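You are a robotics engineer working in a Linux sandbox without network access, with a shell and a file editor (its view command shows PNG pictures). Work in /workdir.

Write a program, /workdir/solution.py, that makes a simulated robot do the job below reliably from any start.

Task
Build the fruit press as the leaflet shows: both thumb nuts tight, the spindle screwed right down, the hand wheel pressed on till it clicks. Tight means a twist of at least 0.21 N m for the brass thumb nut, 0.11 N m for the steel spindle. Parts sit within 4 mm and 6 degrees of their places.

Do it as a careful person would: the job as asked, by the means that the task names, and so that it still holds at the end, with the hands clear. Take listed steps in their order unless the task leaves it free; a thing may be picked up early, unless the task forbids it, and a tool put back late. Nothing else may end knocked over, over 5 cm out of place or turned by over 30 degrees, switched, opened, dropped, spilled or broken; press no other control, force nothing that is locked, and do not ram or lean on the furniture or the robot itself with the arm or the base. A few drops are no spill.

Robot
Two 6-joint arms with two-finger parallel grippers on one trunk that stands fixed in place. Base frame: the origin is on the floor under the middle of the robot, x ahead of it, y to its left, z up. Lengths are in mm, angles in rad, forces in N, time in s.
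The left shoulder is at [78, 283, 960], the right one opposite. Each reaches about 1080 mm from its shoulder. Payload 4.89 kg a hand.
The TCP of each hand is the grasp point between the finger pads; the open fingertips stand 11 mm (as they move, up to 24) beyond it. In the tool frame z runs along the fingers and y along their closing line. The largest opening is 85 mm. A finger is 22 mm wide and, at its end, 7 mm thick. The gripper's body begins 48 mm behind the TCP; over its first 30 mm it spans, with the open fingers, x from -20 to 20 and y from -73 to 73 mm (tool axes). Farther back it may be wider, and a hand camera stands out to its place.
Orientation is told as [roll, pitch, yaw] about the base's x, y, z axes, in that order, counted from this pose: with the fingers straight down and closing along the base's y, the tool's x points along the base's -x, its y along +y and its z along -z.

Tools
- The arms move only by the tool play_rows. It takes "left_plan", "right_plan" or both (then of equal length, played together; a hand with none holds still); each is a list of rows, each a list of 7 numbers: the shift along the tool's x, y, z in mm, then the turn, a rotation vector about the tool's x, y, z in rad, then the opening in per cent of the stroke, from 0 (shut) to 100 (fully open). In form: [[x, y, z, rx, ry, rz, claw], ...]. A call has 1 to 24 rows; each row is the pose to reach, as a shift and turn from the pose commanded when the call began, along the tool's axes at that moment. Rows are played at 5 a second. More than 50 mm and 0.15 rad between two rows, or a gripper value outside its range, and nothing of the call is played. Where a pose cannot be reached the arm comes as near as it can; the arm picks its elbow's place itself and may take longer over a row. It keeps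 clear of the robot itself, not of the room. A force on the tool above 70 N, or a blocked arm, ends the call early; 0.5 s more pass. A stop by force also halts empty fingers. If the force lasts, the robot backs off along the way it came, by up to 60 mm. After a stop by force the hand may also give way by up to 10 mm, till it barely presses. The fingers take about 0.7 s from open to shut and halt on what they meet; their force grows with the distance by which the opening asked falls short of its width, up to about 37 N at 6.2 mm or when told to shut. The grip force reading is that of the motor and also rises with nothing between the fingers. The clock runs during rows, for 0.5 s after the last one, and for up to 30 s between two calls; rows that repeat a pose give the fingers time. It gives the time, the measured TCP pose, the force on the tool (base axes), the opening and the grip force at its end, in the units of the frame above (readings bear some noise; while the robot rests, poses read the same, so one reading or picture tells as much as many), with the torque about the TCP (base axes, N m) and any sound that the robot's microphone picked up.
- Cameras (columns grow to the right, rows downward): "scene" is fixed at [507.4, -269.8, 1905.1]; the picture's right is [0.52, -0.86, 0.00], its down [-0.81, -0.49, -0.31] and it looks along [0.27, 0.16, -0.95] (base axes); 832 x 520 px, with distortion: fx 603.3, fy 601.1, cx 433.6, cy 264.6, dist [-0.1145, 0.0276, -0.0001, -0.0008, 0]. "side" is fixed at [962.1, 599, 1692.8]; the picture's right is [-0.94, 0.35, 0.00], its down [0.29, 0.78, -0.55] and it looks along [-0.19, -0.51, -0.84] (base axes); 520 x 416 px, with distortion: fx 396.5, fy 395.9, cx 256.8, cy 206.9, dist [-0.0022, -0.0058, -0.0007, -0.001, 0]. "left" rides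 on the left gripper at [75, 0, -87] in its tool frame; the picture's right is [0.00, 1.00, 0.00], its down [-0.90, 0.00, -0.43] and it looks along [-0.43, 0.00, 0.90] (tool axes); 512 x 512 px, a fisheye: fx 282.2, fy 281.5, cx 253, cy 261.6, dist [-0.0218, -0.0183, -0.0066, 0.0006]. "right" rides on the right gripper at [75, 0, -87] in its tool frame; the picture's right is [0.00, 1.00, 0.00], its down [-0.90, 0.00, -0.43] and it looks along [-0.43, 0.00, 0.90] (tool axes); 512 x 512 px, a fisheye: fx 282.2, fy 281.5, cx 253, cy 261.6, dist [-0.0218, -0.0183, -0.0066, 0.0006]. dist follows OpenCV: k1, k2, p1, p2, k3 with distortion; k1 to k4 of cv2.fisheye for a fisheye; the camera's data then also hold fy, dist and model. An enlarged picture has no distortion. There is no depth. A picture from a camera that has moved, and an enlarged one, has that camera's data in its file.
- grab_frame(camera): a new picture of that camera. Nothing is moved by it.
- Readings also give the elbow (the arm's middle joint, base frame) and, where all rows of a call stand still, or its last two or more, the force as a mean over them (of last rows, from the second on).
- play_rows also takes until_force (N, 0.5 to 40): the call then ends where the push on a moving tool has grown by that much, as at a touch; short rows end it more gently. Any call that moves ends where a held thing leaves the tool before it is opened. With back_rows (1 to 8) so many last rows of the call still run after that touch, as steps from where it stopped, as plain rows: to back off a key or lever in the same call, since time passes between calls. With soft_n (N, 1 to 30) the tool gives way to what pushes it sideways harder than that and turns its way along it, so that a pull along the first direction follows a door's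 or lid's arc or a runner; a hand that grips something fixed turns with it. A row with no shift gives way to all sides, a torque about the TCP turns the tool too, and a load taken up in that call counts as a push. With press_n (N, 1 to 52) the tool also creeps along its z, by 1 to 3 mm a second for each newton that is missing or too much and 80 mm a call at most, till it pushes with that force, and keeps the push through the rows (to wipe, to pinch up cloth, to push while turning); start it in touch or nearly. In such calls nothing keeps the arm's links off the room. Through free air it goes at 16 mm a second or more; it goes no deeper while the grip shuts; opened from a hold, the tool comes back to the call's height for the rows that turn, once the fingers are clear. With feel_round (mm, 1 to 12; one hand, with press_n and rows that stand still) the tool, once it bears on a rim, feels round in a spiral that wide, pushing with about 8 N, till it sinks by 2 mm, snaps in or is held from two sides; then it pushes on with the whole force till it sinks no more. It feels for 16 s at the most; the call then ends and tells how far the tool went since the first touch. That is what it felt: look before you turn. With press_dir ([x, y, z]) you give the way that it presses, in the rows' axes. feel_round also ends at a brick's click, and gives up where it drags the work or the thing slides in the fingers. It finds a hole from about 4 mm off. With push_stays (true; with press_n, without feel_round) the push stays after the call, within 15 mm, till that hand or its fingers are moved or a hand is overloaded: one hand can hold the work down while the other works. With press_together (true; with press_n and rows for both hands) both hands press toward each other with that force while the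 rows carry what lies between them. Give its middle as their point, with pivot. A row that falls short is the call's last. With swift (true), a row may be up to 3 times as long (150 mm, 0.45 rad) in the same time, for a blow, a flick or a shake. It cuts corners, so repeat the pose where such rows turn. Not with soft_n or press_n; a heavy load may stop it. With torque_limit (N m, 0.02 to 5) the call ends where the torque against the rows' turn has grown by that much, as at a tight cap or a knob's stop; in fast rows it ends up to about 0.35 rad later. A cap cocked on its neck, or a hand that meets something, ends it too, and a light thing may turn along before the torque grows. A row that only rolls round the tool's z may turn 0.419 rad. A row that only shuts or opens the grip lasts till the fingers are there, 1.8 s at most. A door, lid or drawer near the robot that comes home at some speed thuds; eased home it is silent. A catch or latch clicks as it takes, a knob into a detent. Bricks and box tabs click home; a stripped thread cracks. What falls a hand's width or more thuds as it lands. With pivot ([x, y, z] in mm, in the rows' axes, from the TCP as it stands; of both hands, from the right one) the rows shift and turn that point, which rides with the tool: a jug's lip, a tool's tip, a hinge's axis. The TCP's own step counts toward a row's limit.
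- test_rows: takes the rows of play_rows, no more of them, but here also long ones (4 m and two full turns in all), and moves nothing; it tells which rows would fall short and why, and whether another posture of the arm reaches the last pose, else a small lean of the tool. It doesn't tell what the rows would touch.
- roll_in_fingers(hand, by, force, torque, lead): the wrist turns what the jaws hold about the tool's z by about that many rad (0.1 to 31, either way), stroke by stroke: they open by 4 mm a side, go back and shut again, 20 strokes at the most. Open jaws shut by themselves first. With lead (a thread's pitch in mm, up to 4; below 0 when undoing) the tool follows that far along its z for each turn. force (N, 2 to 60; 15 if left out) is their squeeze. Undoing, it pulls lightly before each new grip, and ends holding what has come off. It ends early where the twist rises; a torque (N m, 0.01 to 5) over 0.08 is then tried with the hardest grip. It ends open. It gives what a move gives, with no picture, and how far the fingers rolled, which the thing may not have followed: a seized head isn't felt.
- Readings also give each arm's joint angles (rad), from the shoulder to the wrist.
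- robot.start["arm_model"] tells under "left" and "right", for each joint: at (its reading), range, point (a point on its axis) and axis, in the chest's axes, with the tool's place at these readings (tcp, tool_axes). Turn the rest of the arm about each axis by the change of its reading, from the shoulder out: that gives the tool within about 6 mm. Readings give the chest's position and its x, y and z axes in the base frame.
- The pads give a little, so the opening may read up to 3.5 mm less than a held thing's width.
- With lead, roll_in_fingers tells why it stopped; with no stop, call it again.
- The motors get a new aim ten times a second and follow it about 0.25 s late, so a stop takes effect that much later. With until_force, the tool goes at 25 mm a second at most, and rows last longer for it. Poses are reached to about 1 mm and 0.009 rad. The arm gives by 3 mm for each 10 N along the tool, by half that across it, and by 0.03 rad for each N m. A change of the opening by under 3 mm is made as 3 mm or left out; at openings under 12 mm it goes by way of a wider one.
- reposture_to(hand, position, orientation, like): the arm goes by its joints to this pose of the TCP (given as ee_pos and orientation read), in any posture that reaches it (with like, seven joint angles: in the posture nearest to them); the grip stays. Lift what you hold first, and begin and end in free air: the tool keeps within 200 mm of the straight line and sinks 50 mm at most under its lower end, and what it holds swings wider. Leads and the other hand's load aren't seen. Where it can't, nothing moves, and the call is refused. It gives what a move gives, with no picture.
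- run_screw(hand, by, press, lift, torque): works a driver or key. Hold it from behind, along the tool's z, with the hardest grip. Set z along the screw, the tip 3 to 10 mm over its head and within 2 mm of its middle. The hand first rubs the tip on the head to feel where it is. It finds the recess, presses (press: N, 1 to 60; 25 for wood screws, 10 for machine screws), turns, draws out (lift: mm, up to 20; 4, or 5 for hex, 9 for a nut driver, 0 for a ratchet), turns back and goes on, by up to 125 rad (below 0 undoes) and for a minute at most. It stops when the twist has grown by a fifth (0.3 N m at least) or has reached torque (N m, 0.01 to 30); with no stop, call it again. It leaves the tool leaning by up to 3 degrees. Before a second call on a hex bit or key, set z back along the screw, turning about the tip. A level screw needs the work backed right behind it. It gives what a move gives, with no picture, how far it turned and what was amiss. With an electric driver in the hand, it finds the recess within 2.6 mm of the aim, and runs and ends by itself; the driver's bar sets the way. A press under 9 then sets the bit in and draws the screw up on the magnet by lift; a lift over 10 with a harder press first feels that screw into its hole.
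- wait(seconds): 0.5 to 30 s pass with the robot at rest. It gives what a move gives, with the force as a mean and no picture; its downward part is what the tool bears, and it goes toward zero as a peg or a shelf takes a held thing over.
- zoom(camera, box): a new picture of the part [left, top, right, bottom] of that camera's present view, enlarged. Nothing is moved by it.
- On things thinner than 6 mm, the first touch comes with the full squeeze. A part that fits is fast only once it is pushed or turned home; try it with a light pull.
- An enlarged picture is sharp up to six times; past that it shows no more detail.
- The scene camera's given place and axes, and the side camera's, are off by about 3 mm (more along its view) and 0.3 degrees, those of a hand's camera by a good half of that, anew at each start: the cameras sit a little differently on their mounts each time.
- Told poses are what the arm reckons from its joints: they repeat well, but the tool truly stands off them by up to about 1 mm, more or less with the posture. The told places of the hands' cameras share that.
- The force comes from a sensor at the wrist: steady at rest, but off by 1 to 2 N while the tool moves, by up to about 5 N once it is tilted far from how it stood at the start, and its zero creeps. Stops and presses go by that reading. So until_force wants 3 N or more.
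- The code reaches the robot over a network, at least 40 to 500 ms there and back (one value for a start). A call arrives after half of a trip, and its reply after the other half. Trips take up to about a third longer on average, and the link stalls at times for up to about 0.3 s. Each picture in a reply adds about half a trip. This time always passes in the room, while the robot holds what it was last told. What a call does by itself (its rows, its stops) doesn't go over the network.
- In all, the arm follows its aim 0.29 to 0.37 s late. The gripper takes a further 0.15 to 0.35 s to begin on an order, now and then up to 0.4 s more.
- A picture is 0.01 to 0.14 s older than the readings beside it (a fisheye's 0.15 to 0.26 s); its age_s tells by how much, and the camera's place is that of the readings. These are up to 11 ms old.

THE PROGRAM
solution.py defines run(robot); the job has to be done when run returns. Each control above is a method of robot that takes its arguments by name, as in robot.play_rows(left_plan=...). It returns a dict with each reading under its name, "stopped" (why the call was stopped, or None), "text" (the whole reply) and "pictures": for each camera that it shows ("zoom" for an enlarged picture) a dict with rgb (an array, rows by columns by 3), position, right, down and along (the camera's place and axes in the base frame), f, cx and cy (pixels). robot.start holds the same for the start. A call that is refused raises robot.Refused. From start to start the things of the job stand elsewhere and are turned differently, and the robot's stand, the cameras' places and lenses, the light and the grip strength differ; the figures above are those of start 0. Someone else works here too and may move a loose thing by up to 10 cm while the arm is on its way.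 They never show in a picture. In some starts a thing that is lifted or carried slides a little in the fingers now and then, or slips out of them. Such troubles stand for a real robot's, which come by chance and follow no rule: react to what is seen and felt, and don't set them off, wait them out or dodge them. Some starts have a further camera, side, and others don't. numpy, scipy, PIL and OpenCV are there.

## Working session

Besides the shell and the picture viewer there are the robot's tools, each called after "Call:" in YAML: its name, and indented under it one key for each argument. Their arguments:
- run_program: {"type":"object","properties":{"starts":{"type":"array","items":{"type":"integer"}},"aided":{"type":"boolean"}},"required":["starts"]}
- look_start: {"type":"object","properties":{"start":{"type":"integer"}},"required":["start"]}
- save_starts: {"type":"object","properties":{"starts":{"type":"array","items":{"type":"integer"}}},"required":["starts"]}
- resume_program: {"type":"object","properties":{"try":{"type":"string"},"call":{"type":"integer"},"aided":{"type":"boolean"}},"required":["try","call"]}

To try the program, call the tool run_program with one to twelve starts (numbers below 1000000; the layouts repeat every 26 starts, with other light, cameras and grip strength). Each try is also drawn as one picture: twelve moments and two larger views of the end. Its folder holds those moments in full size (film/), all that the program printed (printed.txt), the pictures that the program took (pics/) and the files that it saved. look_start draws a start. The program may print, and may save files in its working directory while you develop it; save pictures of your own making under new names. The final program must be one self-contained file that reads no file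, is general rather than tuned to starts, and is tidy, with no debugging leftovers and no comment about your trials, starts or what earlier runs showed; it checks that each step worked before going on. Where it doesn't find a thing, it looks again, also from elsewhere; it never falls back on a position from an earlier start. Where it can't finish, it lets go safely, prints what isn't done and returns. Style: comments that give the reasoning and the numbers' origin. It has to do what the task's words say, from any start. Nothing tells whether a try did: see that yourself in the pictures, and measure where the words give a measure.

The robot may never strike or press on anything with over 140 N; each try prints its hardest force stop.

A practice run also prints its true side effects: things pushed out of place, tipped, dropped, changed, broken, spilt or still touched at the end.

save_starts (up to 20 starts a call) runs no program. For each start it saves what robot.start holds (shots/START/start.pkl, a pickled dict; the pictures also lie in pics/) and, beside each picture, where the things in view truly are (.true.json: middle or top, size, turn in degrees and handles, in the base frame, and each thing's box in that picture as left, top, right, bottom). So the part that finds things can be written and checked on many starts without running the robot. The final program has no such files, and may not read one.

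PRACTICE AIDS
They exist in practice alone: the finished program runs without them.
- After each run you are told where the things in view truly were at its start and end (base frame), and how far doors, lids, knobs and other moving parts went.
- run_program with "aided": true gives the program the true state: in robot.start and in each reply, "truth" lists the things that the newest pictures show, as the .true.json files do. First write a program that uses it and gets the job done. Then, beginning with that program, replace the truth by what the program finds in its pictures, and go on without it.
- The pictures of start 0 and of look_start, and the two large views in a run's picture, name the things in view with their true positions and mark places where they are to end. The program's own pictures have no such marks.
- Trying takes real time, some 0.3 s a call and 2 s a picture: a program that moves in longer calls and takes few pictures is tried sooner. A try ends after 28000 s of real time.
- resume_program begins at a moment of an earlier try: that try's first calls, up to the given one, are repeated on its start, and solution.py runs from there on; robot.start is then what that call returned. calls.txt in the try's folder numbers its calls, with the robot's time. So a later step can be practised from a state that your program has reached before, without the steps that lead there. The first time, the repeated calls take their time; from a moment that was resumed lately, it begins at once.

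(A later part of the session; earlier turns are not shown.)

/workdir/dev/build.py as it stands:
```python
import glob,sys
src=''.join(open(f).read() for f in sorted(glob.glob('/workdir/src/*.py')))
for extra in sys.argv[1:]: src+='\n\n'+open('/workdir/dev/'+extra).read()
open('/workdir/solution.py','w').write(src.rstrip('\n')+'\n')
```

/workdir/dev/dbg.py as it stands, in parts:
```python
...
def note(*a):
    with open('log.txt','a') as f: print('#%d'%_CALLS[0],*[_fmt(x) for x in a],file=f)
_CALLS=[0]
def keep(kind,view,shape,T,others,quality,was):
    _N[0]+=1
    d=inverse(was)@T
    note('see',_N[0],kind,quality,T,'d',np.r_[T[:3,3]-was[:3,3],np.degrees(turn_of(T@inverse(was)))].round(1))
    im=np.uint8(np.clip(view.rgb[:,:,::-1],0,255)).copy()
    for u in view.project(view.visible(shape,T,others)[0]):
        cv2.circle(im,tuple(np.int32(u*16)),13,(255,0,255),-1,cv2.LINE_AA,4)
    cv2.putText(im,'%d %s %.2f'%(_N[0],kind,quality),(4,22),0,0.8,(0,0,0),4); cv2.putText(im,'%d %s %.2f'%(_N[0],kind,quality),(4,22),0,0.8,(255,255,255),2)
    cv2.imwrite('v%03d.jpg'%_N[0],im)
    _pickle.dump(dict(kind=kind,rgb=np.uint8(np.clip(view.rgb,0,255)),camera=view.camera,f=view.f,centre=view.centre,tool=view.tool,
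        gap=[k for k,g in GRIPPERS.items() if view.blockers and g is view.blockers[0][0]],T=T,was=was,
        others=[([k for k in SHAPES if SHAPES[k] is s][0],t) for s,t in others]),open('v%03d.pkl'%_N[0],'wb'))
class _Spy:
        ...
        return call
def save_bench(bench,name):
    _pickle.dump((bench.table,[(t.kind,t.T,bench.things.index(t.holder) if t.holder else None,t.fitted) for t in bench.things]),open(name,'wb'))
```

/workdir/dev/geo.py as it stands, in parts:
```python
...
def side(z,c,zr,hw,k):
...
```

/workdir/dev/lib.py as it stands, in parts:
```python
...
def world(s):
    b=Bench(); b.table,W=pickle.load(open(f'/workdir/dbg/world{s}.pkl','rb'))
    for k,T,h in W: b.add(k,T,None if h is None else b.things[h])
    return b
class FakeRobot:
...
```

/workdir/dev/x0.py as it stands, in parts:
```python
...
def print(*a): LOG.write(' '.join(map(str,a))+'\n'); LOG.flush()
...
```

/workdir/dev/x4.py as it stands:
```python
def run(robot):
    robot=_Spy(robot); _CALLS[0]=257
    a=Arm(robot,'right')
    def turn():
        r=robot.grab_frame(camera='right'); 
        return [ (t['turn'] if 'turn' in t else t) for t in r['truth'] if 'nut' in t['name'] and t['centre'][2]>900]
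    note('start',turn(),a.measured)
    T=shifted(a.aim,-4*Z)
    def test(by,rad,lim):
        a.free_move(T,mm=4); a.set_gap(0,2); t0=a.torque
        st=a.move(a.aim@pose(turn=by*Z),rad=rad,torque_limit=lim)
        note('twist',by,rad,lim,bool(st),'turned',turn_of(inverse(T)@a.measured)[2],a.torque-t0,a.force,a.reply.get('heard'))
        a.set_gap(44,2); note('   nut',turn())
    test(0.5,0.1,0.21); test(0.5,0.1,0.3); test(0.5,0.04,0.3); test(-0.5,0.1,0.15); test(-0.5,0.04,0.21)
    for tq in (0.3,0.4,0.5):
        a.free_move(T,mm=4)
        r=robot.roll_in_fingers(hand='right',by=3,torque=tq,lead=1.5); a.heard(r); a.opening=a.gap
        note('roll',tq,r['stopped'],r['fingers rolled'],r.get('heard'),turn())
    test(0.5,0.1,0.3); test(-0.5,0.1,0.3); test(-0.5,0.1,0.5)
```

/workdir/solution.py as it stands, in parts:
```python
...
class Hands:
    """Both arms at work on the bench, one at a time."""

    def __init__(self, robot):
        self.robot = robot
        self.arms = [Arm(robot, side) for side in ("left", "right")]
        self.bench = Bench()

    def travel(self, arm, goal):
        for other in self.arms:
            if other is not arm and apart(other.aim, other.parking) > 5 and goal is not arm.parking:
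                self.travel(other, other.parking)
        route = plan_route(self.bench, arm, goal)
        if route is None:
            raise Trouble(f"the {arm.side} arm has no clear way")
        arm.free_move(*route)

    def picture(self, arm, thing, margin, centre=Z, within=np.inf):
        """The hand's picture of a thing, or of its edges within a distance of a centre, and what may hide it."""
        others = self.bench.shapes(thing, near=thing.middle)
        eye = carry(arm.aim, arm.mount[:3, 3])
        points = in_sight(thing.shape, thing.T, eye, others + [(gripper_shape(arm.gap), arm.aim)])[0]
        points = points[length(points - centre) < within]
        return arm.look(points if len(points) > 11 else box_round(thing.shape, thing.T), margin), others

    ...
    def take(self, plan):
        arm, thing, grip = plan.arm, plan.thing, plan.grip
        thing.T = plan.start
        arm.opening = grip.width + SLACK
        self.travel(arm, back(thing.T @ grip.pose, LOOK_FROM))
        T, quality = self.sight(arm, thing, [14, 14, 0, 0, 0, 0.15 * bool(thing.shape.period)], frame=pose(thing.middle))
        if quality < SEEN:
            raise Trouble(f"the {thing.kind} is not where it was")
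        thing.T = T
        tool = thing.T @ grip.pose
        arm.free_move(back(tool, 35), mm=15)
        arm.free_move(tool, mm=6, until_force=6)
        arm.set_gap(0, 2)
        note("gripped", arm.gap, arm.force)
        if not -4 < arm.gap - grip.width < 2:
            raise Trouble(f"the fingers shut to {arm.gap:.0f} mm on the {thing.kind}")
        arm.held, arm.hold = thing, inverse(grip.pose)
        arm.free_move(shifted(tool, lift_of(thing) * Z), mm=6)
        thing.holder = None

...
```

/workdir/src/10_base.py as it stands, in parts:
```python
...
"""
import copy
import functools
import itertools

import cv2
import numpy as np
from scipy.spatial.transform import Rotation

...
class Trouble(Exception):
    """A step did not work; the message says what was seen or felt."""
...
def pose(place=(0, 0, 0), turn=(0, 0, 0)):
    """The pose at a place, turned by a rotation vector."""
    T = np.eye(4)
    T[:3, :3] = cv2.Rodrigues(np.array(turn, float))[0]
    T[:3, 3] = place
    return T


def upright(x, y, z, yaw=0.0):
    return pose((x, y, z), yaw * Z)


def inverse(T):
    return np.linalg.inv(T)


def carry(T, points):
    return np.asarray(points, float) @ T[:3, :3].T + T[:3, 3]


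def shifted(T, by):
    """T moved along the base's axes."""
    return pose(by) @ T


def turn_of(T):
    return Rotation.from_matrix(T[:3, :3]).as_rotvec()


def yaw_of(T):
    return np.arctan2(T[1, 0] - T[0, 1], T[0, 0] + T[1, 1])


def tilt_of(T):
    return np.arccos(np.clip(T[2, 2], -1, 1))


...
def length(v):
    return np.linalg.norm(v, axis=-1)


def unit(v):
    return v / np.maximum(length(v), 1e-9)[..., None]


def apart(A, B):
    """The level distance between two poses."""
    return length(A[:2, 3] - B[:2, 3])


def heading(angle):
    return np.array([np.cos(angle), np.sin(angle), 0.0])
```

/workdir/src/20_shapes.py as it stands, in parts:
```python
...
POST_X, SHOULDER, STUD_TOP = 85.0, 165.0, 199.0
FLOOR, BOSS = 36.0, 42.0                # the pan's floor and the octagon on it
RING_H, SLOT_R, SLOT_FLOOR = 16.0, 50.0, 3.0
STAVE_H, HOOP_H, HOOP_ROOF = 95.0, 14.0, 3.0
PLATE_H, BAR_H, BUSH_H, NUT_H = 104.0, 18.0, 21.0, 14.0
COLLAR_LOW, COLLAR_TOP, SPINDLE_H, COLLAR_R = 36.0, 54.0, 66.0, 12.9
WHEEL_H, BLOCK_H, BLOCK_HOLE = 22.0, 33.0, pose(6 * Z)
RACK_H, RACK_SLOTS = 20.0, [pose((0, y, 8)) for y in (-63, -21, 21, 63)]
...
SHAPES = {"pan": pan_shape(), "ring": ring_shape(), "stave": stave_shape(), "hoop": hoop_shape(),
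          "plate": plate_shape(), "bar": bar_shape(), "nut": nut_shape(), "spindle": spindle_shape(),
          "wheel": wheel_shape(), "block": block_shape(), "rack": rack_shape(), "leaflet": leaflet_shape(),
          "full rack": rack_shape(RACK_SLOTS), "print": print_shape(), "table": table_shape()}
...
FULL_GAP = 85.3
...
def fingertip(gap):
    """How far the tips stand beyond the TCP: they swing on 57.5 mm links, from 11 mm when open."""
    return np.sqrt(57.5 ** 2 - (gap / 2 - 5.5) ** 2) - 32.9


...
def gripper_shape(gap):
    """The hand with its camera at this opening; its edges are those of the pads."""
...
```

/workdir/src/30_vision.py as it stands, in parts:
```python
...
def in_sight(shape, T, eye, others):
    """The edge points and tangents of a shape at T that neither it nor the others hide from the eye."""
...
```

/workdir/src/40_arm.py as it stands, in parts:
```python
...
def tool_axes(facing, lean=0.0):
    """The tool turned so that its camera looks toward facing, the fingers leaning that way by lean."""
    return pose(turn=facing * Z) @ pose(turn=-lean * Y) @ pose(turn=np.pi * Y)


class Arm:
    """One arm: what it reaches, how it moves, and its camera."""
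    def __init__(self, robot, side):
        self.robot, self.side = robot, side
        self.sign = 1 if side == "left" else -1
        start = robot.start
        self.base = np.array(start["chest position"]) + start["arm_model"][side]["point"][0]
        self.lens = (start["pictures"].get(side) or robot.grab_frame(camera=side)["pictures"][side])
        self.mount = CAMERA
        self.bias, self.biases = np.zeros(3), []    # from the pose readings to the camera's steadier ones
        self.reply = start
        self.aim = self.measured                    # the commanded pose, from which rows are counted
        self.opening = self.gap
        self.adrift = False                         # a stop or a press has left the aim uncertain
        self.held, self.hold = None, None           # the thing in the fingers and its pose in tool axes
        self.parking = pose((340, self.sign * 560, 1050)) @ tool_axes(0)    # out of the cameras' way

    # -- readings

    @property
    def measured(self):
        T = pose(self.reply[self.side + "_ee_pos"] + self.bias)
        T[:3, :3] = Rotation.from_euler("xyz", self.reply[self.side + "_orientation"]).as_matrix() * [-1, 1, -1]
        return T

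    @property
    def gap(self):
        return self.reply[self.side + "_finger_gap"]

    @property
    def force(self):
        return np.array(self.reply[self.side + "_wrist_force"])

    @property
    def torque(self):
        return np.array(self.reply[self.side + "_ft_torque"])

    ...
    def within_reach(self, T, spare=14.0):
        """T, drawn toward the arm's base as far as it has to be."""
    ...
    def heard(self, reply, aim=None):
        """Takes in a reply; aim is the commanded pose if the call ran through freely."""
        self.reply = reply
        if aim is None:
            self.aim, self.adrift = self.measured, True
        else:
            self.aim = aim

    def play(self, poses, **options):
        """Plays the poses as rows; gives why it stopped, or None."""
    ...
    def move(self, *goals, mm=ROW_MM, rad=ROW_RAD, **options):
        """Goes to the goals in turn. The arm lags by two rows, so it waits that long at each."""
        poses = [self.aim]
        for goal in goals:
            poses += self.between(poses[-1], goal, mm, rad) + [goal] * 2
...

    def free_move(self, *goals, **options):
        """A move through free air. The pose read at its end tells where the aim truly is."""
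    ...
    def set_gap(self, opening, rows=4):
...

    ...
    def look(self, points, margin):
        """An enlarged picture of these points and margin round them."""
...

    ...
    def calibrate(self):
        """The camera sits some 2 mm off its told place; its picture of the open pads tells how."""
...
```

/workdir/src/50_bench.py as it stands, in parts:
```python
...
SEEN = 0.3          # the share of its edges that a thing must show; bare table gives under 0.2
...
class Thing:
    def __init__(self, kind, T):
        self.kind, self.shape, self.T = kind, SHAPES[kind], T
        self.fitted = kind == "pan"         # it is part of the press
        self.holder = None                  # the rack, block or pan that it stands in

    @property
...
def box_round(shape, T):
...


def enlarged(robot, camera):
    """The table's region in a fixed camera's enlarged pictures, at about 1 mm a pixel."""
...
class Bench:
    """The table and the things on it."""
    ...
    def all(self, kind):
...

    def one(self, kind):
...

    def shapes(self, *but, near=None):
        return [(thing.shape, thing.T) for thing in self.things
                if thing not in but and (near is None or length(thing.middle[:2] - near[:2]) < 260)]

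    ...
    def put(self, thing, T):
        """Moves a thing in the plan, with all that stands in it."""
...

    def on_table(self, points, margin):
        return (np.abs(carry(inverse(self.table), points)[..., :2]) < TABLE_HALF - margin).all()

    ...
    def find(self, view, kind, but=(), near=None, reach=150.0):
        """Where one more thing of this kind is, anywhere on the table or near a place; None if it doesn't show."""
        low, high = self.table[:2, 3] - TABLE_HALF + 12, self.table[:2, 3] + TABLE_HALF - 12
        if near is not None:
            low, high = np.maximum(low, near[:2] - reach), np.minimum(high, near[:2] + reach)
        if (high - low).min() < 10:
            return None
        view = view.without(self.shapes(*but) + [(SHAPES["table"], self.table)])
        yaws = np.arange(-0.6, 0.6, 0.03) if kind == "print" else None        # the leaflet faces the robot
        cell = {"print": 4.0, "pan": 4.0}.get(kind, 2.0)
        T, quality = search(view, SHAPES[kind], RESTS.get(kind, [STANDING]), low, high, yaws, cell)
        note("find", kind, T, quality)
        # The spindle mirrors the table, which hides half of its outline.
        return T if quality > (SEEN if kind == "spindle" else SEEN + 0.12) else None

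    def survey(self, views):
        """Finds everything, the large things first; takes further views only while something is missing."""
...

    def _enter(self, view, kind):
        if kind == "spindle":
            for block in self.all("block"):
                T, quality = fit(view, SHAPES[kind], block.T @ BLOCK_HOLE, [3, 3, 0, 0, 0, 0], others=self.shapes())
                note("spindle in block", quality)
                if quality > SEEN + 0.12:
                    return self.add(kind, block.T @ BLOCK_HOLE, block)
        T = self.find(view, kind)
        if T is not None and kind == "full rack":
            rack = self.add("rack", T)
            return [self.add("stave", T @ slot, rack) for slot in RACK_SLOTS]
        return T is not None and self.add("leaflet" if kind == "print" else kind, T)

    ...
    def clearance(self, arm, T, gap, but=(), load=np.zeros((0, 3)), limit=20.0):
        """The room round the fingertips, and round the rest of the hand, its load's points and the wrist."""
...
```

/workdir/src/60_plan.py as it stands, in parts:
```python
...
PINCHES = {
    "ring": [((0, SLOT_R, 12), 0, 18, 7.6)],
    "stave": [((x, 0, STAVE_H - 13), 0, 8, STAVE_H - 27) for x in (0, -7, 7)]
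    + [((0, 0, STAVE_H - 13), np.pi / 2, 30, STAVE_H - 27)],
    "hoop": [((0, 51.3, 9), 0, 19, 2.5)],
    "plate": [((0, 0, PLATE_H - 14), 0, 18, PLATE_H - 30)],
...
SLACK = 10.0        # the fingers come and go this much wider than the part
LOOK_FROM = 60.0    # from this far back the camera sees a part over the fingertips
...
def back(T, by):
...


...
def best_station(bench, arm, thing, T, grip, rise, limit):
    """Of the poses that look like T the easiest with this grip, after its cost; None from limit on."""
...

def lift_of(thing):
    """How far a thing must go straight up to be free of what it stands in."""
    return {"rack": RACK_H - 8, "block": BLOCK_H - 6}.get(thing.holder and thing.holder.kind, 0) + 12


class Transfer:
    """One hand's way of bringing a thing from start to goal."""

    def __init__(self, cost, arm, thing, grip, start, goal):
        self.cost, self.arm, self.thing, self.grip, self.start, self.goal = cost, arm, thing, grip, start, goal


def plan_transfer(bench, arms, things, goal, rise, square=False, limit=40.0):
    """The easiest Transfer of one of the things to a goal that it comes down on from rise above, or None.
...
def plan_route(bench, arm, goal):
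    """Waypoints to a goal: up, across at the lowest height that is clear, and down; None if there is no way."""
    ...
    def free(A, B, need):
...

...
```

```bash
cd /workdir
cat > src/70_hands.py <<'E'


# ---------------------------------------------------------------- taking and placing

SURE = 0.38         # the share of its edges that a thing shows at the least from close by
# Where a part that lands on a rim is tried next: the mouths take it from about 1.3 mm off.
PECKS = [radius * heading(angle) for radius, count in ((1.4, 6), (2.8, 8), (4.4, 4))
         for angle in np.arange(count) * 2 * np.pi / count]


class Hands:
    """Both arms at work on the bench, one at a time."""

    def __init__(self, robot):
        self.robot = robot
        self.arms = [Arm(robot, side) for side in ("left", "right")]
        self.bench = Bench()

    def travel(self, arm, goal):
        for other in self.arms:
            if other is not arm and apart(other.aim, other.parking) > 5 and goal is not arm.parking:
                self.travel(other, other.parking)
        route = plan_route(self.bench, arm, goal)
        if route is None:
            raise Trouble(f"the {arm.side} arm has no clear way")
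        arm.free_move(*route)

    # -- looking

    def picture(self, arm, thing, margin, centre=Z, within=np.inf):
        """The hand's picture of a thing, or of its edges within a distance of a centre, and what may hide it."""
        others = self.bench.shapes(thing, near=thing.middle)
        eye = carry(arm.aim, arm.mount[:3, 3])
        points = in_sight(thing.shape, thing.T, eye, others + [(gripper_shape(arm.gap), arm.aim)])[0]
        points = points[length(points - centre) < within]
        return arm.look(points if len(points) > 11 else box_round(thing.shape, thing.T), margin), others

    def sight(self, arm, thing, spans, centre=None, within=np.inf):
        """A thing's pose as the hand's camera sees it now; spans are along and about the base's axes."""
        centre = thing.middle if centre is None else centre
        view, others = self.picture(arm, thing, 3 + max(spans), centre, within)
        T, quality = fit(view, thing.shape, thing.T, spans, pose(centre), others)
        keep(thing.kind, view, thing.shape, T, others, quality, thing.T)
        if quality < (SEEN if thing.kind == "spindle" else SURE):
            thing.astray = True
            raise Trouble(f"the {thing.kind} does not show where it should be")
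        return T

    def sight_load(self, arm):
        """Measures how the load sits in the fingers. A slide is believed only if it fits clearly better."""
        thing = arm.held
        thing.T = arm.aim @ arm.hold
        view, others = self.picture(arm, thing, 9)
        snug = [1.5, 1, 1, 0.015, 0.015, 0.02]
        T, quality = fit(view, thing.shape, arm.aim @ arm.hold, snug, arm.aim, others)
        slid = fit(view, thing.shape, T, [5, 0, 7, 0, 0.1, 0], arm.aim, others)[0]
        slid, better = fit(view, thing.shape, slid, snug, arm.aim, others)
        if better > quality + 0.04:
            T, quality = slid, better
        keep(thing.kind, view, thing.shape, T, others, quality, arm.aim @ arm.hold)
        if quality > SEEN:
            thing.T, arm.hold = T, inverse(arm.aim) @ T

    # -- taking

    def take(self, plan):
        arm, thing, grip = plan.arm, plan.thing, plan.grip
        thing.T, arm.width = plan.start, grip.width
        arm.opening = grip.width + SLACK
        self.travel(arm, back(thing.T @ grip.pose, LOOK_FROM))
        round_ = not thing.shape.period and tilt_of(thing.T) < 1
        self.bench.correct(thing, self.sight(arm, thing, [14, 14, 0, 0, 0, 0 if round_ else 0.15]))
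        tool = thing.T @ grip.pose
        thing.astray = True             # until it is safely in the hand
        arm.free_move(back(tool, 35), mm=15)
        arm.free_move(tool, mm=6, until_force=6)
        arm.set_gap(0, 2)
        note("gripped", arm.gap, arm.force)
        if not arm.grips:
            raise Trouble(f"the fingers shut to {arm.gap:.0f} mm on the {thing.kind}")
        arm.held, arm.hold = thing, inverse(grip.pose)
        rise, thing.holder, thing.astray = lift_of(thing), None, False
        arm.free_move(shifted(tool, rise * Z), mm=6)

    # -- placing

    def bring(self, arm, goal, joint):
        """Holds the load over its goal; gives the goal as measured on the joint's gauge from there.

        The same camera sees the load and the gauge, so its own error and the arm's drop out.
        """
        gauge = joint.gauge
        self.travel(arm, shifted(goal, joint.rise * Z) @ inverse(arm.hold) @ pose(joint.aside * Y))
        self.sight_load(arm)
        if gauge is None:
            return goal
        turn = 0.06 if gauge.shape.period and joint.within > 60 else 0
        T = self.sight(arm, gauge, [8, 8, 0, 0, 0, turn], goal[:3, 3], joint.within)
        change, whole = T @ inverse(gauge.T), gauge.holder or gauge
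        self.bench.put(whole, change @ whole.T)
        return change @ goal

    def lower(self, arm, goal, height):
        """Lowers the load from a height over its goal till it bears; gives by how much it stopped short."""
        tool = goal @ inverse(arm.hold)
        arm.free_move(shifted(tool, height * Z), mm=10)
        stopped = arm.move(shifted(tool, -1.5 * Z), mm=2.5, until_force=8)
        short = arm.measured[2, 3] - tool[2, 3]
        note("lowered", stopped, short, arm.force, arm.torque, arm.gap)
        if not arm.grips:
            raise Trouble(f"the {arm.held.kind} slipped out of the fingers")
        return short

    def insert(self, arm, goal, joint):
        """Sets the load into its goal. If it lands on a rim, measures again and then tries round about."""
        for offsets in ([0 * Z], [0 * Z] + PECKS):
            goal = self.bring(arm, goal, joint)
            height = joint.rise - 8
            for offset in offsets:
                short = self.lower(arm, shifted(goal, goal[:3, :3] @ offset), height)
                if short < 2.5:
                    return goal
                height = short + 3
                arm.free_move(shifted(arm.aim, 3 * Z), mm=3)
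            arm.free_move(shifted(goal, joint.rise * Z) @ inverse(arm.hold), mm=8)
        raise Trouble(f"the {arm.held.kind} stops {short:.0f} mm short of its place")

    def let_go(self, arm):
        """Opens the fingers and draws them back, feeling for anything in their way."""
        if arm.held:
            arm.held.T, arm.held.astray, arm.held = arm.measured @ arm.hold, True, None
        arm.set_gap(arm.width + SLACK, 2)
        arm.free_move(arm.within_reach(back(arm.aim, LOOK_FROM), 5), mm=12)

    def confirm(self, arm, thing, goal, holder):
        """Checks in a picture that a thing sits at its goal, well within the task's 4 mm and 6 degrees."""
        thing.T = goal
        T = self.sight(arm, thing, [4, 4, 4, 0.06, 0.06, 0.06 * bool(thing.shape.period)])
        off, turned = length(carry(T @ inverse(goal), thing.middle) - thing.middle), length(turn_of(T @ inverse(goal)))
        if off > 3.2 or turned > 0.08:
            thing.T = T
            raise Trouble(f"the {thing.kind} sits {off:.1f} mm and {np.degrees(turned):.0f} degrees off its place")
        thing.holder, thing.astray = holder, False

    # -- fastening

    def screw(self, plan, joint, seat):
        """Turns the load, which stands on its thread, until it is down on its seat and takes the torque."""
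        arm, thing = plan.arm, plan.thing
        thing.T, arm.held = upright(*(arm.measured @ arm.hold)[:3, 3], yaw_of(plan.goal)), None
        for _ in range(8):
            # 19 rad is what a call gets through in its minute.
            reply = self.robot.roll_in_fingers(hand=arm.side, by=19, torque=joint.torque, lead=joint.lead)
            arm.heard(reply)
            arm.opening, before = arm.gap, thing.T[2, 3]
            thing.T[2, 3] = max(seat, before - joint.lead * reply["fingers rolled"] / (2 * np.pi))
            # The tool follows the lead only in part, so it is set on the part afresh each time.
            arm.free_move(shifted(thing.T @ plan.grip.pose, 4 * Z))
            thing.T = self.sight(arm, thing, [1.5, 1.5, 4, 0, 0, 0])
            note("screwed", reply["stopped"], reply["fingers rolled"], thing.T[2, 3] - seat, before - thing.T[2, 3])
            if "torque asked" in (reply["stopped"] or "") and thing.T[2, 3] < seat + 1.8:
                return
            arm.free_move(thing.T @ plan.grip.pose, mm=4)
        raise Trouble(f"the {thing.kind} did not come tight")

    def press(self, arm):
        """Pushes the load on till it clicks; push fits need up to 30 N."""
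        for force in (36, 48):
            arm.play([arm.aim] * 14, press_n=force)
            note("pressed", arm.measured @ arm.hold, arm.force, arm.reply.get("heard"))
            if any(sound in str(arm.reply.get("heard")) for sound in ("snap", "click")):
                return
        raise Trouble(f"the {arm.held.kind} did not click home")
E
cat > src/80_job.py <<'E'


# ---------------------------------------------------------------- the job

@dataclasses.dataclass
class Joint:
    """How a part goes into its place."""
    kind: str
    place: np.ndarray       # its pose in the pan's frame; for a threaded part where the thread takes
    rise: float             # it is measured from this far above, where it is still 12 mm or more clear
    gauge: object = None    # the thing that it is measured against
    within: float = 130.0   # and how much of that, round the place
    aside: float = 0.0      # the look is taken from this far to the side, where the part hides the gauge
    lead: float = 0.0       # a thread's pitch,
    run: float = 0.0        # how far it goes down
    torque: float = 0.0     # and its twist: a third over the task's, well short of the pads' slipping at 0.45 N m

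    @property
    def square(self):
        return bool(self.lead) or self.kind == "wheel"


def leaflet_steps(bench):
    """The leaflet's steps 2 to 10. The staves go in round the far side first, then round the spout's."""
    pan, ring, hoop, bar = (bench.one(kind) for kind in ("pan", "ring", "hoop", "bar"))
    slot = pose((SLOT_R, 0, FLOOR + SLOT_FLOOR), Z * np.pi / 2)
    bar_top, spindle_seat = SHOULDER + BAR_H, SHOULDER + BUSH_H - COLLAR_LOW
    return [
        Joint("ring", pose(FLOOR * Z), 25, pan),
        *(Joint("stave", upright(0, 0, 0, k * np.pi / 4) @ slot, 28, ring) for k in range(8)),
        Joint("hoop", pose((FLOOR + SLOT_FLOOR + STAVE_H + HOOP_ROOF - HOOP_H) * Z), 30, ring),
        Joint("plate", pose(BOSS * Z), 110, hoop),
        Joint("bar", pose(SHOULDER * Z), 50, pan, aside=26),
        *(Joint("nut", pose((x, 0, bar_top + 8)), 40, pan, 45, lead=1.5, run=8, torque=0.28) for x in (POST_X, -POST_X)),
        Joint("spindle", pose((spindle_seat + 10) * Z), 50, bar, 55, lead=3.0, run=10, torque=0.16),
        Joint("wheel", pose((spindle_seat + COLLAR_TOP + 2) * Z), 36, bar),
    ]


def reach_spare(arm, point):
    """The arm's spare length with the fingers straight down over a point."""
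    return arm.spare(pose(point) @ tool_axes(np.arctan2(*(point - arm.base)[1::-1])))


def pan_room(thing, pan, shift):
    """The level room between a thing and the pan, its spout included, all along a shift."""
    points = carry(thing.T, thing.shape.skin)[:, :2]
    rooms = []
    for centre, radius in ((carry(pan.T, 0 * Z), 104), (carry(pan.T, -115 * Y), 18)):
        arms = points - centre[:2]
        share = np.clip(arms @ shift[:2] / max(shift @ shift, 1e-9), 0, 1)
        rooms.append(length(arms - share[:, None] * shift[:2]).min() - radius)
    return min(rooms)


class Job(Hands):
    def __init__(self, robot):
        super().__init__(robot)
        self.steps = []             # what is still to do
        self.scene_error = 0 * Z    # of the scene camera's places, as the hands' cameras tell

    def build(self):
        for arm in self.arms:
            arm.free_move(arm.parking)
            if not arm.calibrate():
                print(f"The {arm.side} camera could not be checked on its fingers; its told place is used.")
        self.bench.survey(self.overviews())
        self.steps = leaflet_steps(self.bench)
        self.persist(self.ready_pan)
        while self.steps:
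            self.persist(self.fit, self.steps[0])
            self.steps.pop(0)

    def persist(self, action, *arguments):
        """Does an action; after trouble it takes stock and starts that action again."""
        for tries_left in range(5, -1, -1):
            try:
                return action(*arguments)
            except Trouble as trouble:
                note("TROUBLE", trouble)
                if not tries_left:
                    raise
                print(f"Starting a step again: {trouble}.")
                self.stand_clear()
                self.bench.resurvey(self.overviews())

    def overviews(self):
        """Views of the table, each taken only when the earlier ones did not show everything."""
        view = enlarged(self.robot, "scene")
        view.camera = shifted(view.camera, self.scene_error)
        yield view
        if "side" in self.robot.start["pictures"]:
            yield enlarged(self.robot, "side")

    def stand_clear(self):
        """Puts down what a hand still holds, and parks both."""
        for arm in self.arms:
            if arm.held and arm.grips:
                self.put_aside(arm)
            elif arm.held or arm.opening == 0 or min(self.bench.clearance(arm, arm.aim, arm.gap)) < 8:
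                self.let_go(arm)
        for arm in self.arms:
            self.travel(arm, arm.parking)

    # -- step 1: the pan, within both arms' reach

    def sight_pan(self):
        """Measures the pan from over its posts."""
        pan = self.bench.one("pan")
        arm = max(self.arms, key=lambda arm: reach_spare(arm, pan.middle))
        facing = np.arctan2(*(pan.middle - arm.base)[1::-1])
        lean = np.clip((40 - reach_spare(arm, pan.middle + 150 * Z)) / 400, 0, 0.6)
        self.travel(arm, arm.within_reach(back(pose(pan.middle) @ tool_axes(facing, lean), 170)))
        T = self.sight(arm, pan, [18, 18, 0, 0, 0, 0.12])
        if pan.rough:
            self.scene_error = self.scene_error + (T - pan.T)[:3, 3]
        self.bench.correct(pan, T, np.inf)

    def strain(self, T):
        """How hard it is to reach all places on a pan at T. A hand that screws cannot lean to reach farther."""
        total = 0.0
        for joint in self.steps:
            top = carry(T @ joint.place, (SHAPES[joint.kind].bounds[1][2] + 15) * Z)
            costs = []
            for arm in self.arms:
                fetch = max(reach_spare(arm, thing.middle) for thing in self.bench.loose(joint.kind))
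                spare = reach_spare(arm, top + (50 if joint.square else 30) * Z)
                if joint.square:
                    costs.append(min(4 * np.exp(-spare / 12), 30 - spare / 10) + 4 * (fetch < 15))
                else:
                    costs.append((max(0, 20 - spare) / 70) ** 2 + min(3, (max(0, 20 - fetch) / 70) ** 2))
            total += min(costs)
        return total

    def plan_pull(self):
        """The best pull of the pan: its shift, the parts in its way, and the arm and pose that hook it; or None."""
        bench, pan = self.bench, self.bench.one("pan")
        others = [thing for thing in bench.things if thing is not pan]
        limit, options = self.strain(pan.T) - 2, []
        for angle, distance in itertools.product(np.radians(np.arange(90, 271, 10)), range(30, 400, 15)):
            shift = distance * heading(angle)
            if limit > 0 and bench.on_table(pan.T[:3, 3] + shift, 108):
                options.append((self.strain(shifted(pan.T, shift)) + distance / 100, shift))
        best = None
        for cost, shift in sorted(options, key=lambda option: option[0]):
            if cost >= limit:
                break
            rooms = np.array([pan_room(thing, pan, shift) for thing in others])
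            blocking = [thing for thing, room in zip(others, rooms) if room < 12]
            cost += 3 * len(blocking) + 4 * np.exp(-rooms[rooms >= 12] / 10).sum()
            # Racks, block and leaflet have to stay where they are.
            if cost < limit and all(thing.kind in PINCHES and not thing.holder for thing in blocking):
                hook = self.plan_hook(shift, blocking)
                if hook:
                    limit, best = cost, (shift, blocking, *hook)
        return best

    def plan_hook(self, shift, but):
        """An arm and a pose, in the pan's frame, with the open fingers inside the rim that leads."""
        pan = self.bench.one("pan")
        ahead = np.arctan2(-shift[1], -shift[0])
        for lean, flip, arm in itertools.product(np.radians([0, 10, 20, 30]), (0, 1), self.arms):
            # The tips stand 62 mm from the middle, 14 short of the rim, their lowest corner on the floor.
            tips = carry(pan.T, (FLOOR + 11 * np.sin(lean)) * Z) + 62 * unit(shift)
            hook = back(pose(tips) @ tool_axes(ahead + flip * np.pi, lean * (-1) ** flip), fingertip(FULL_GAP))
            down = [shifted(hook, up * Z) for up in (3.5, 20, 40, 60)]
            along = [shifted(hook, share * shift + up * Z) for share in np.linspace(0, 1, 8) for up in (0, 60)]
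            if (all(arm.spare(T) > 10 for T in down + along)
                    and all(min(self.bench.clearance(arm, T, FULL_GAP, but)) > 3 for T in down)
                    and all(min(self.bench.clearance(arm, T, FULL_GAP, [pan, *but])) > 8 for T in along)):
                return arm, inverse(pan.T) @ hook
        return None

    def ready_pan(self):
        """Pulls the pan nearer if need be. At 35 N it is too heavy for one hand's pinch, but it slides at 20 N."""
        pan = self.bench.one("pan")
        self.sight_pan()
        for _ in range(3):
            pull = self.plan_pull()
            note("PULL", self.strain(pan.T), pull and (pull[0], [thing.kind for thing in pull[1]], pull[2].side, np.degrees(np.pi - tilt_of(pull[3]))))
            if pull is None:
                return
            shift, blocking, arm, hook = pull
            for thing in blocking:
                self.move_aside(thing, shift)
            arm.opening = FULL_GAP
            self.travel(arm, shifted(pan.T @ hook, 60 * Z))
            self.bench.correct(pan, self.sight(arm, pan, [8, 8, 0, 0, 0, 0.06]))
            hook = pan.T @ hook
            arm.free_move(shifted(hook, 20 * Z), mm=12)
            arm.move(shifted(hook, 0.5 * Z), mm=3, until_force=5)
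            start = arm.measured
            if start[2, 3] > hook[2, 3] + 4:
                raise Trouble("the fingers did not get down into the pan")
            stopped = arm.move(shifted(start, shift + 14 * unit(shift)), mm=6, until_force=38)
            note("pulled", stopped, arm.measured[:3, 3] - start[:3, 3], arm.force)
            arm.free_move(shifted(arm.aim, -14 * unit(shift)), mm=4)
            pan.T = shifted(pan.T, (arm.aim - start)[:3, 3] * [1, 1, 0])
            arm.free_move(shifted(arm.aim, 60 * Z), mm=10)
            self.sight_pan()

    # -- stopovers

    def shelves(self, thing, arms, shift=0 * Z):
        """Places to put a thing down, best first, each with what it would stand in.

        Places on the table are within the arms' reach, and clear of the pan and of its shift.
        """
        bench = self.bench
        if thing.kind in ("stave", "spindle"):
            holes = [(rack.T @ slot, rack) for rack in bench.all("rack") for slot in RACK_SLOTS] \
                if thing.kind == "stave" else [(block.T @ BLOCK_HOLE, block) for block in bench.all("block")]
            return [(T, holder) for T, holder in holes
                    if all(apart(T, other.T) > 10 for other in bench.all(thing.kind) if other.holder)]
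        clutter = KDTree(np.vstack([carry(T, shape.skin)[:, :2] for shape, T in bench.shapes(thing)]))
        places = []
        for x, y in itertools.product(np.arange(-330, 100, 20), np.arange(-580, 581, 20)):
            for yaw in (0, np.pi / 2) if thing.kind == "bar" else (0,):
                trial = Thing(thing.kind, bench.table @ upright(x, y, 0, yaw))
                outline = carry(trial.T, thing.shape.skin[::7])
                if bench.on_table(outline, 15):
                    room = clutter.query(outline[:, :2], distance_upper_bound=60)[0].min()
                    if room > 15 and pan_room(trial, bench.one("pan"), shift) > 30:
                        spare = min(reach_spare(arm, trial.middle + 60 * Z) for arm in arms)
                        places.append((min(room, 45) + min(spare, 40) - apart(trial.T, thing.T) / 20, trial.T))
        return [(T, None) for _, T in sorted(places, key=lambda place: -place[0])[:40:4]]

    def set_down(self, arm, goal, holder):
        thing = arm.held
        goal = self.insert(arm, goal, Joint(thing.kind, goal, depth_in(holder) + 16, holder))
        self.let_go(arm)
        self.confirm(arm, thing, goal, holder)

    def move_aside(self, thing, shift=0 * Z, arms=None):
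        """Moves a part out of the pan's way, or to where it can be taken the way it has to be."""
        arms = arms or [max(self.arms, key=lambda arm: reach_spare(arm, thing.middle))]
        for goal, holder in self.shelves(thing, arms, shift):
            plan = plan_transfer(self.bench, self.arms, [thing], goal, depth_in(holder) + 16)
            if plan:
                note("PLAN aside", thing.kind, plan.arm.side, plan.grip.lean, plan.grip.width, plan.cost, plan.goal)
                self.take(plan)
                return self.set_down(plan.arm, plan.goal, holder)
        thing.astray = True
        raise Trouble(f"no hand can get at the {thing.kind}")

    def put_aside(self, arm):
        """Puts down a load that did not go in, to take it afresh."""
        thing = arm.held
        grip = types.SimpleNamespace(pose=inverse(arm.hold), width=arm.width)
        for goal, holder in self.shelves(thing, [arm]):
            goal = best_station(self.bench, arm, thing, goal, grip, depth_in(holder) + 16, 40.0)[1]
            if goal is not None:
                return self.set_down(arm, goal, holder)
        raise Trouble(f"there is no place to put the {thing.kind} down")

    # -- steps 2 to 10

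    def fit(self, joint):
        bench, pan = self.bench, self.bench.one("pan")
        for _ in range(3):
            # Far staves go first: the last ones need a leaning hand, which wants room on the near side.
            things = sorted(bench.loose(joint.kind), key=lambda thing: -thing.T[0, 3])
            plan = plan_transfer(bench, self.arms, things, pan.T @ joint.place, joint.rise, joint.square)
            if plan:
                break
            self.move_aside(things[0], arms=self.arms)
        else:
            raise Trouble(f"no hand can bring the {joint.kind} to its place")
        note("PLAN", joint.kind, plan.arm.side, plan.grip.lean, plan.grip.width, plan.cost)
        arm, thing, on_pan = plan.arm, plan.thing, inverse(pan.T) @ plan.goal
        self.take(plan)
        goal = self.insert(arm, pan.T @ on_pan, joint)
        if joint.lead:
            goal = shifted(goal, -joint.run * Z)
            self.screw(plan, joint, goal[2, 3])
        elif joint.kind == "wheel":
            goal = shifted(goal, -2 * Z)
            self.press(arm)
        self.let_go(arm)
        self.confirm(arm, thing, goal, pan)
        save_bench(self)


def run(robot):
    robot = spy(robot)
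    job = Job(robot)
    try:
        job.build()
    except (Trouble, robot.Refused) as trouble:
        left = ", ".join(joint.kind for joint in job.steps) or "all parts"
        print(f"Not finished: {trouble}. Still to fit: {left}.")
    try:
        job.stand_clear()
    except (Trouble, robot.Refused) as trouble:
        print(f"The hands could not be parked: {trouble}.")
E
python3 - <<'E'
p='/workdir/src/10_base.py'; s=open(p).read()
s=s.replace("import copy\nimport functools\nimport itertools\n","import copy\nimport dataclasses\nimport functools\nimport itertools\nimport types\n")
s=s.replace("from scipy.spatial.transform","from scipy.spatial import KDTree\nfrom scipy.spatial.transform")
open(p,'w').write(s)
p='/workdir/src/40_arm.py'; s=open(p).read()
s=s.replace('''        self.parking =''','''        self.width = FULL_GAP - 10                  # of what the fingers last went for
        self.parking =''')
s=s.replace('''    @property
    def force(self):''','''    @property
    def grips(self):
        """Whether the fingers are shut on that width; the pads give by up to 3.5 mm."""
        return self.opening == 0 and -4 < self.gap - self.width < 2.5

    @property
    def force(self):''')
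open(p,'w').write(s)
p='/workdir/src/60_plan.py'; s=open(p).read()
a=s.index('def lift_of('); b=s.index('class Transfer')
s=s[:a]+'''def depth_in(holder):
    """How deep things stand in a holder; in the pan it is the rim's height over the floor."""
    return {"rack": RACK_H - 8, "block": BLOCK_H - 6, "pan": 13}.get(holder and holder.kind, 0)


def lift_of(thing):
    """How far a thing goes straight up to be free."""
    return depth_in(thing.holder) + 12


'''+s[b:]
open(p,'w').write(s)
p='/workdir/src/50_bench.py'; s=open(p).read()
s=s.replace('''        self.fitted = kind == "pan"         # it is part of the press
        self.holder = None                  # the rack, block or pan that it stands in
''','''        self.holder = None      # the rack or block that it stands in, or the pan once it is fitted
        self.rough = True       # only a fixed camera has seen it, to some 10 mm
        self.astray = False     # it may not be where T says

    @property
    def fitted(self):
        return self.holder is not None and self.holder.kind == "pan"
''')
s=s.replace('''    def shapes(self, *but''','''    def loose(self, kind):
        return [thing for thing in self.all(kind) if not thing.fitted]

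    def shapes(self, *but''')
s=s.replace('''    def on_table(''','''    def correct(self, thing, T, reach=200.0):
        """Takes in a close look. A fixed camera errs alike on things near each other, so they shift too."""
        shift = carry(T @ inverse(thing.T), thing.middle) - thing.middle
        if thing.rough and (length(shift) < 7 or thing.kind == "pan"):
            for other in self.things:
                if other.rough and other is not thing and apart(other.T, thing.T) < reach:
                    other.T = shifted(other.T, shift)
        self.put(thing, T) if not thing.rough else setattr(thing, "T", T)
        thing.rough = thing.astray = False

    def on_table(''')
s=s.replace('''    def _enter(self''','''    def resurvey(self, views):
        """Finds again whatever is astray or no longer shows in its place."""
        lost = None
        for view in views:
            if lost is None:
                lost = [thing for thing in self.things if not self._stays(view, thing)]
            for thing in sorted(lost, key=lambda thing: -length(np.ptp(thing.shape.hull, axis=0))):
                if self._relocate(view, thing, lost):
                    lost.remove(thing)
            note("lost", [thing.kind for thing in lost])
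            if not lost:
                return
        if any(thing.astray for thing in lost):
            raise Trouble("not found again: " + ", ".join(thing.kind for thing in lost if thing.astray))

    def _stays(self, view, thing):
        if thing.kind == "leaflet" or thing.holder and not thing.astray:
            return True
        T, quality = fit(view, thing.shape, thing.T, [5, 5, 0, 0, 0, 0.05], pose(thing.middle), self.shapes(thing))
        keep(thing.kind, view, thing.shape, T, self.shapes(thing), quality, thing.T)
        return quality > SEEN + 0.12 and not thing.astray

    def _relocate(self, view, thing, lost):
        riders = [other for other in self.things if other.holder is thing]
        T = self.find(view, thing.kind, lost + riders)
        if T is not None:
            self.put(thing, T)
            thing.holder, thing.rough, thing.astray = None, True, False
        return T is not None

    def _enter(self''')
s=s.replace('''(SEEN if kind == "spindle" else SEEN + 0.12)''','''(SEEN if kind in ("spindle", "print") else SEEN + 0.12)''')
open(p,'w').write(s)
p='/workdir/dev/dbg.py'; s=open(p).read()
a=s.index('def save_bench')
s=s[:a]+'''def spy(robot): return _Spy(robot)
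def save_bench(job):
    b=job.bench
    _pickle.dump(dict(table=b.table,things=[(t.kind,t.T,b.things.index(t.holder) if t.holder else None,t.rough) for t in b.things],
        mounts=[a.mount for a in job.arms],left=len(job.steps)-1,err=job.scene_error,n=_N[0]),open('bench%d.pkl'%_CALLS[0],'wb'))
'''
s=s.replace("    _N[0]+=1\n","    _N[0]+=1\n    if view.tool is None: note('scene',kind,quality,T); return\n")
open(p,'w').write(s)
E
cat > dev/t17.py <<'E'
exec(open('/workdir/dev/lib.py').read())
for s in map(int,sys.argv[1:]):
    j=Job(FakeRobot(s)); j.bench=b=world(s); j.steps=leaflet_steps(b); pan=b.one('pan'); t0=time.time()
    p=j.plan_pull()
    print(s,np.int32(pan.T[:2,3]),'strain %.1f'%j.strain(pan.T),p and (np.int32(p[0][:2]),'-> %.1f'%j.strain(shifted(pan.T,p[0])),[t.kind for t in p[1]],p[2].side,round(np.degrees(np.pi-tilt_of(p[3])))),'%.0fs'%(time.time()-t0),flush=True)
E
python3 dev/t17.py 0 1 2 3 4 5 6 7 8 > dbg/a.txt & python3 dev/t17.py 9 10 11 12 13 14 15 16 17; wait; cat dbg/a.txt
```

```text
9 [787 -67] strain 0.4 None 0s
10 [856  -5] strain 72.8 (array([-90,   0], dtype=int32), '-> 0.3', [], 'left', 0) 5s
11 [792 -51] strain 0.4 None 0s
12 [865 -14] strain 81.5 (array([-120,    0], dtype=int32), '-> 0.4', [], 'left', 0) 6s
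13 [804  42] strain 9.0 (array([-56, -20], dtype=int32), '-> 0.2', [], 'left', 0) 5s
14 [867   2] strain 82.2 (array([-120,    0], dtype=int32), '-> 0.1', ['nut'], 'left', 0) 5s
15 [1053   63] strain 279.2 (array([-147,  -26], dtype=int32), '-> 144.6', ['bar', 'plate'], 'left', 30) 8s
16 [804  39] strain 39.1 (array([ -60, -103], dtype=int32), '-> 0.5', ['plate', 'nut'], 'left', 0) 8s
17 [855 -46] strain 39.6 (array([-75,   0], dtype=int32), '-> 0.2', ['nut'], 'left', 0) 5s
0 [790 -42] strain 0.4 None 0s
1 [ 806 -138] strain 1.0 None 0s
2 [809 -56] strain 1.8 None 0s
3 [795 -10] strain 1.5 None 0s
4 [847 -90] strain 25.5 (array([-75,   0], dtype=int32), '-> 0.2', [], 'left', 0) 5s
5 [707 -15] strain 0.0 None 0s
6 [ 806 -138] strain 0.2 None 0s
7 [ 816 -102] strain 3.6 (array([-45,   0], dtype=int32), '-> 0.2', [], 'left', 0) 6s
8 [ 842 -107] strain 9.0 (array([-38, -22], dtype=int32), '-> 0.3', [], 'left', 10) 5s
```

```bash
cd /workdir
python3 dev/build.py dbg.py
```

```text
(no output)
```

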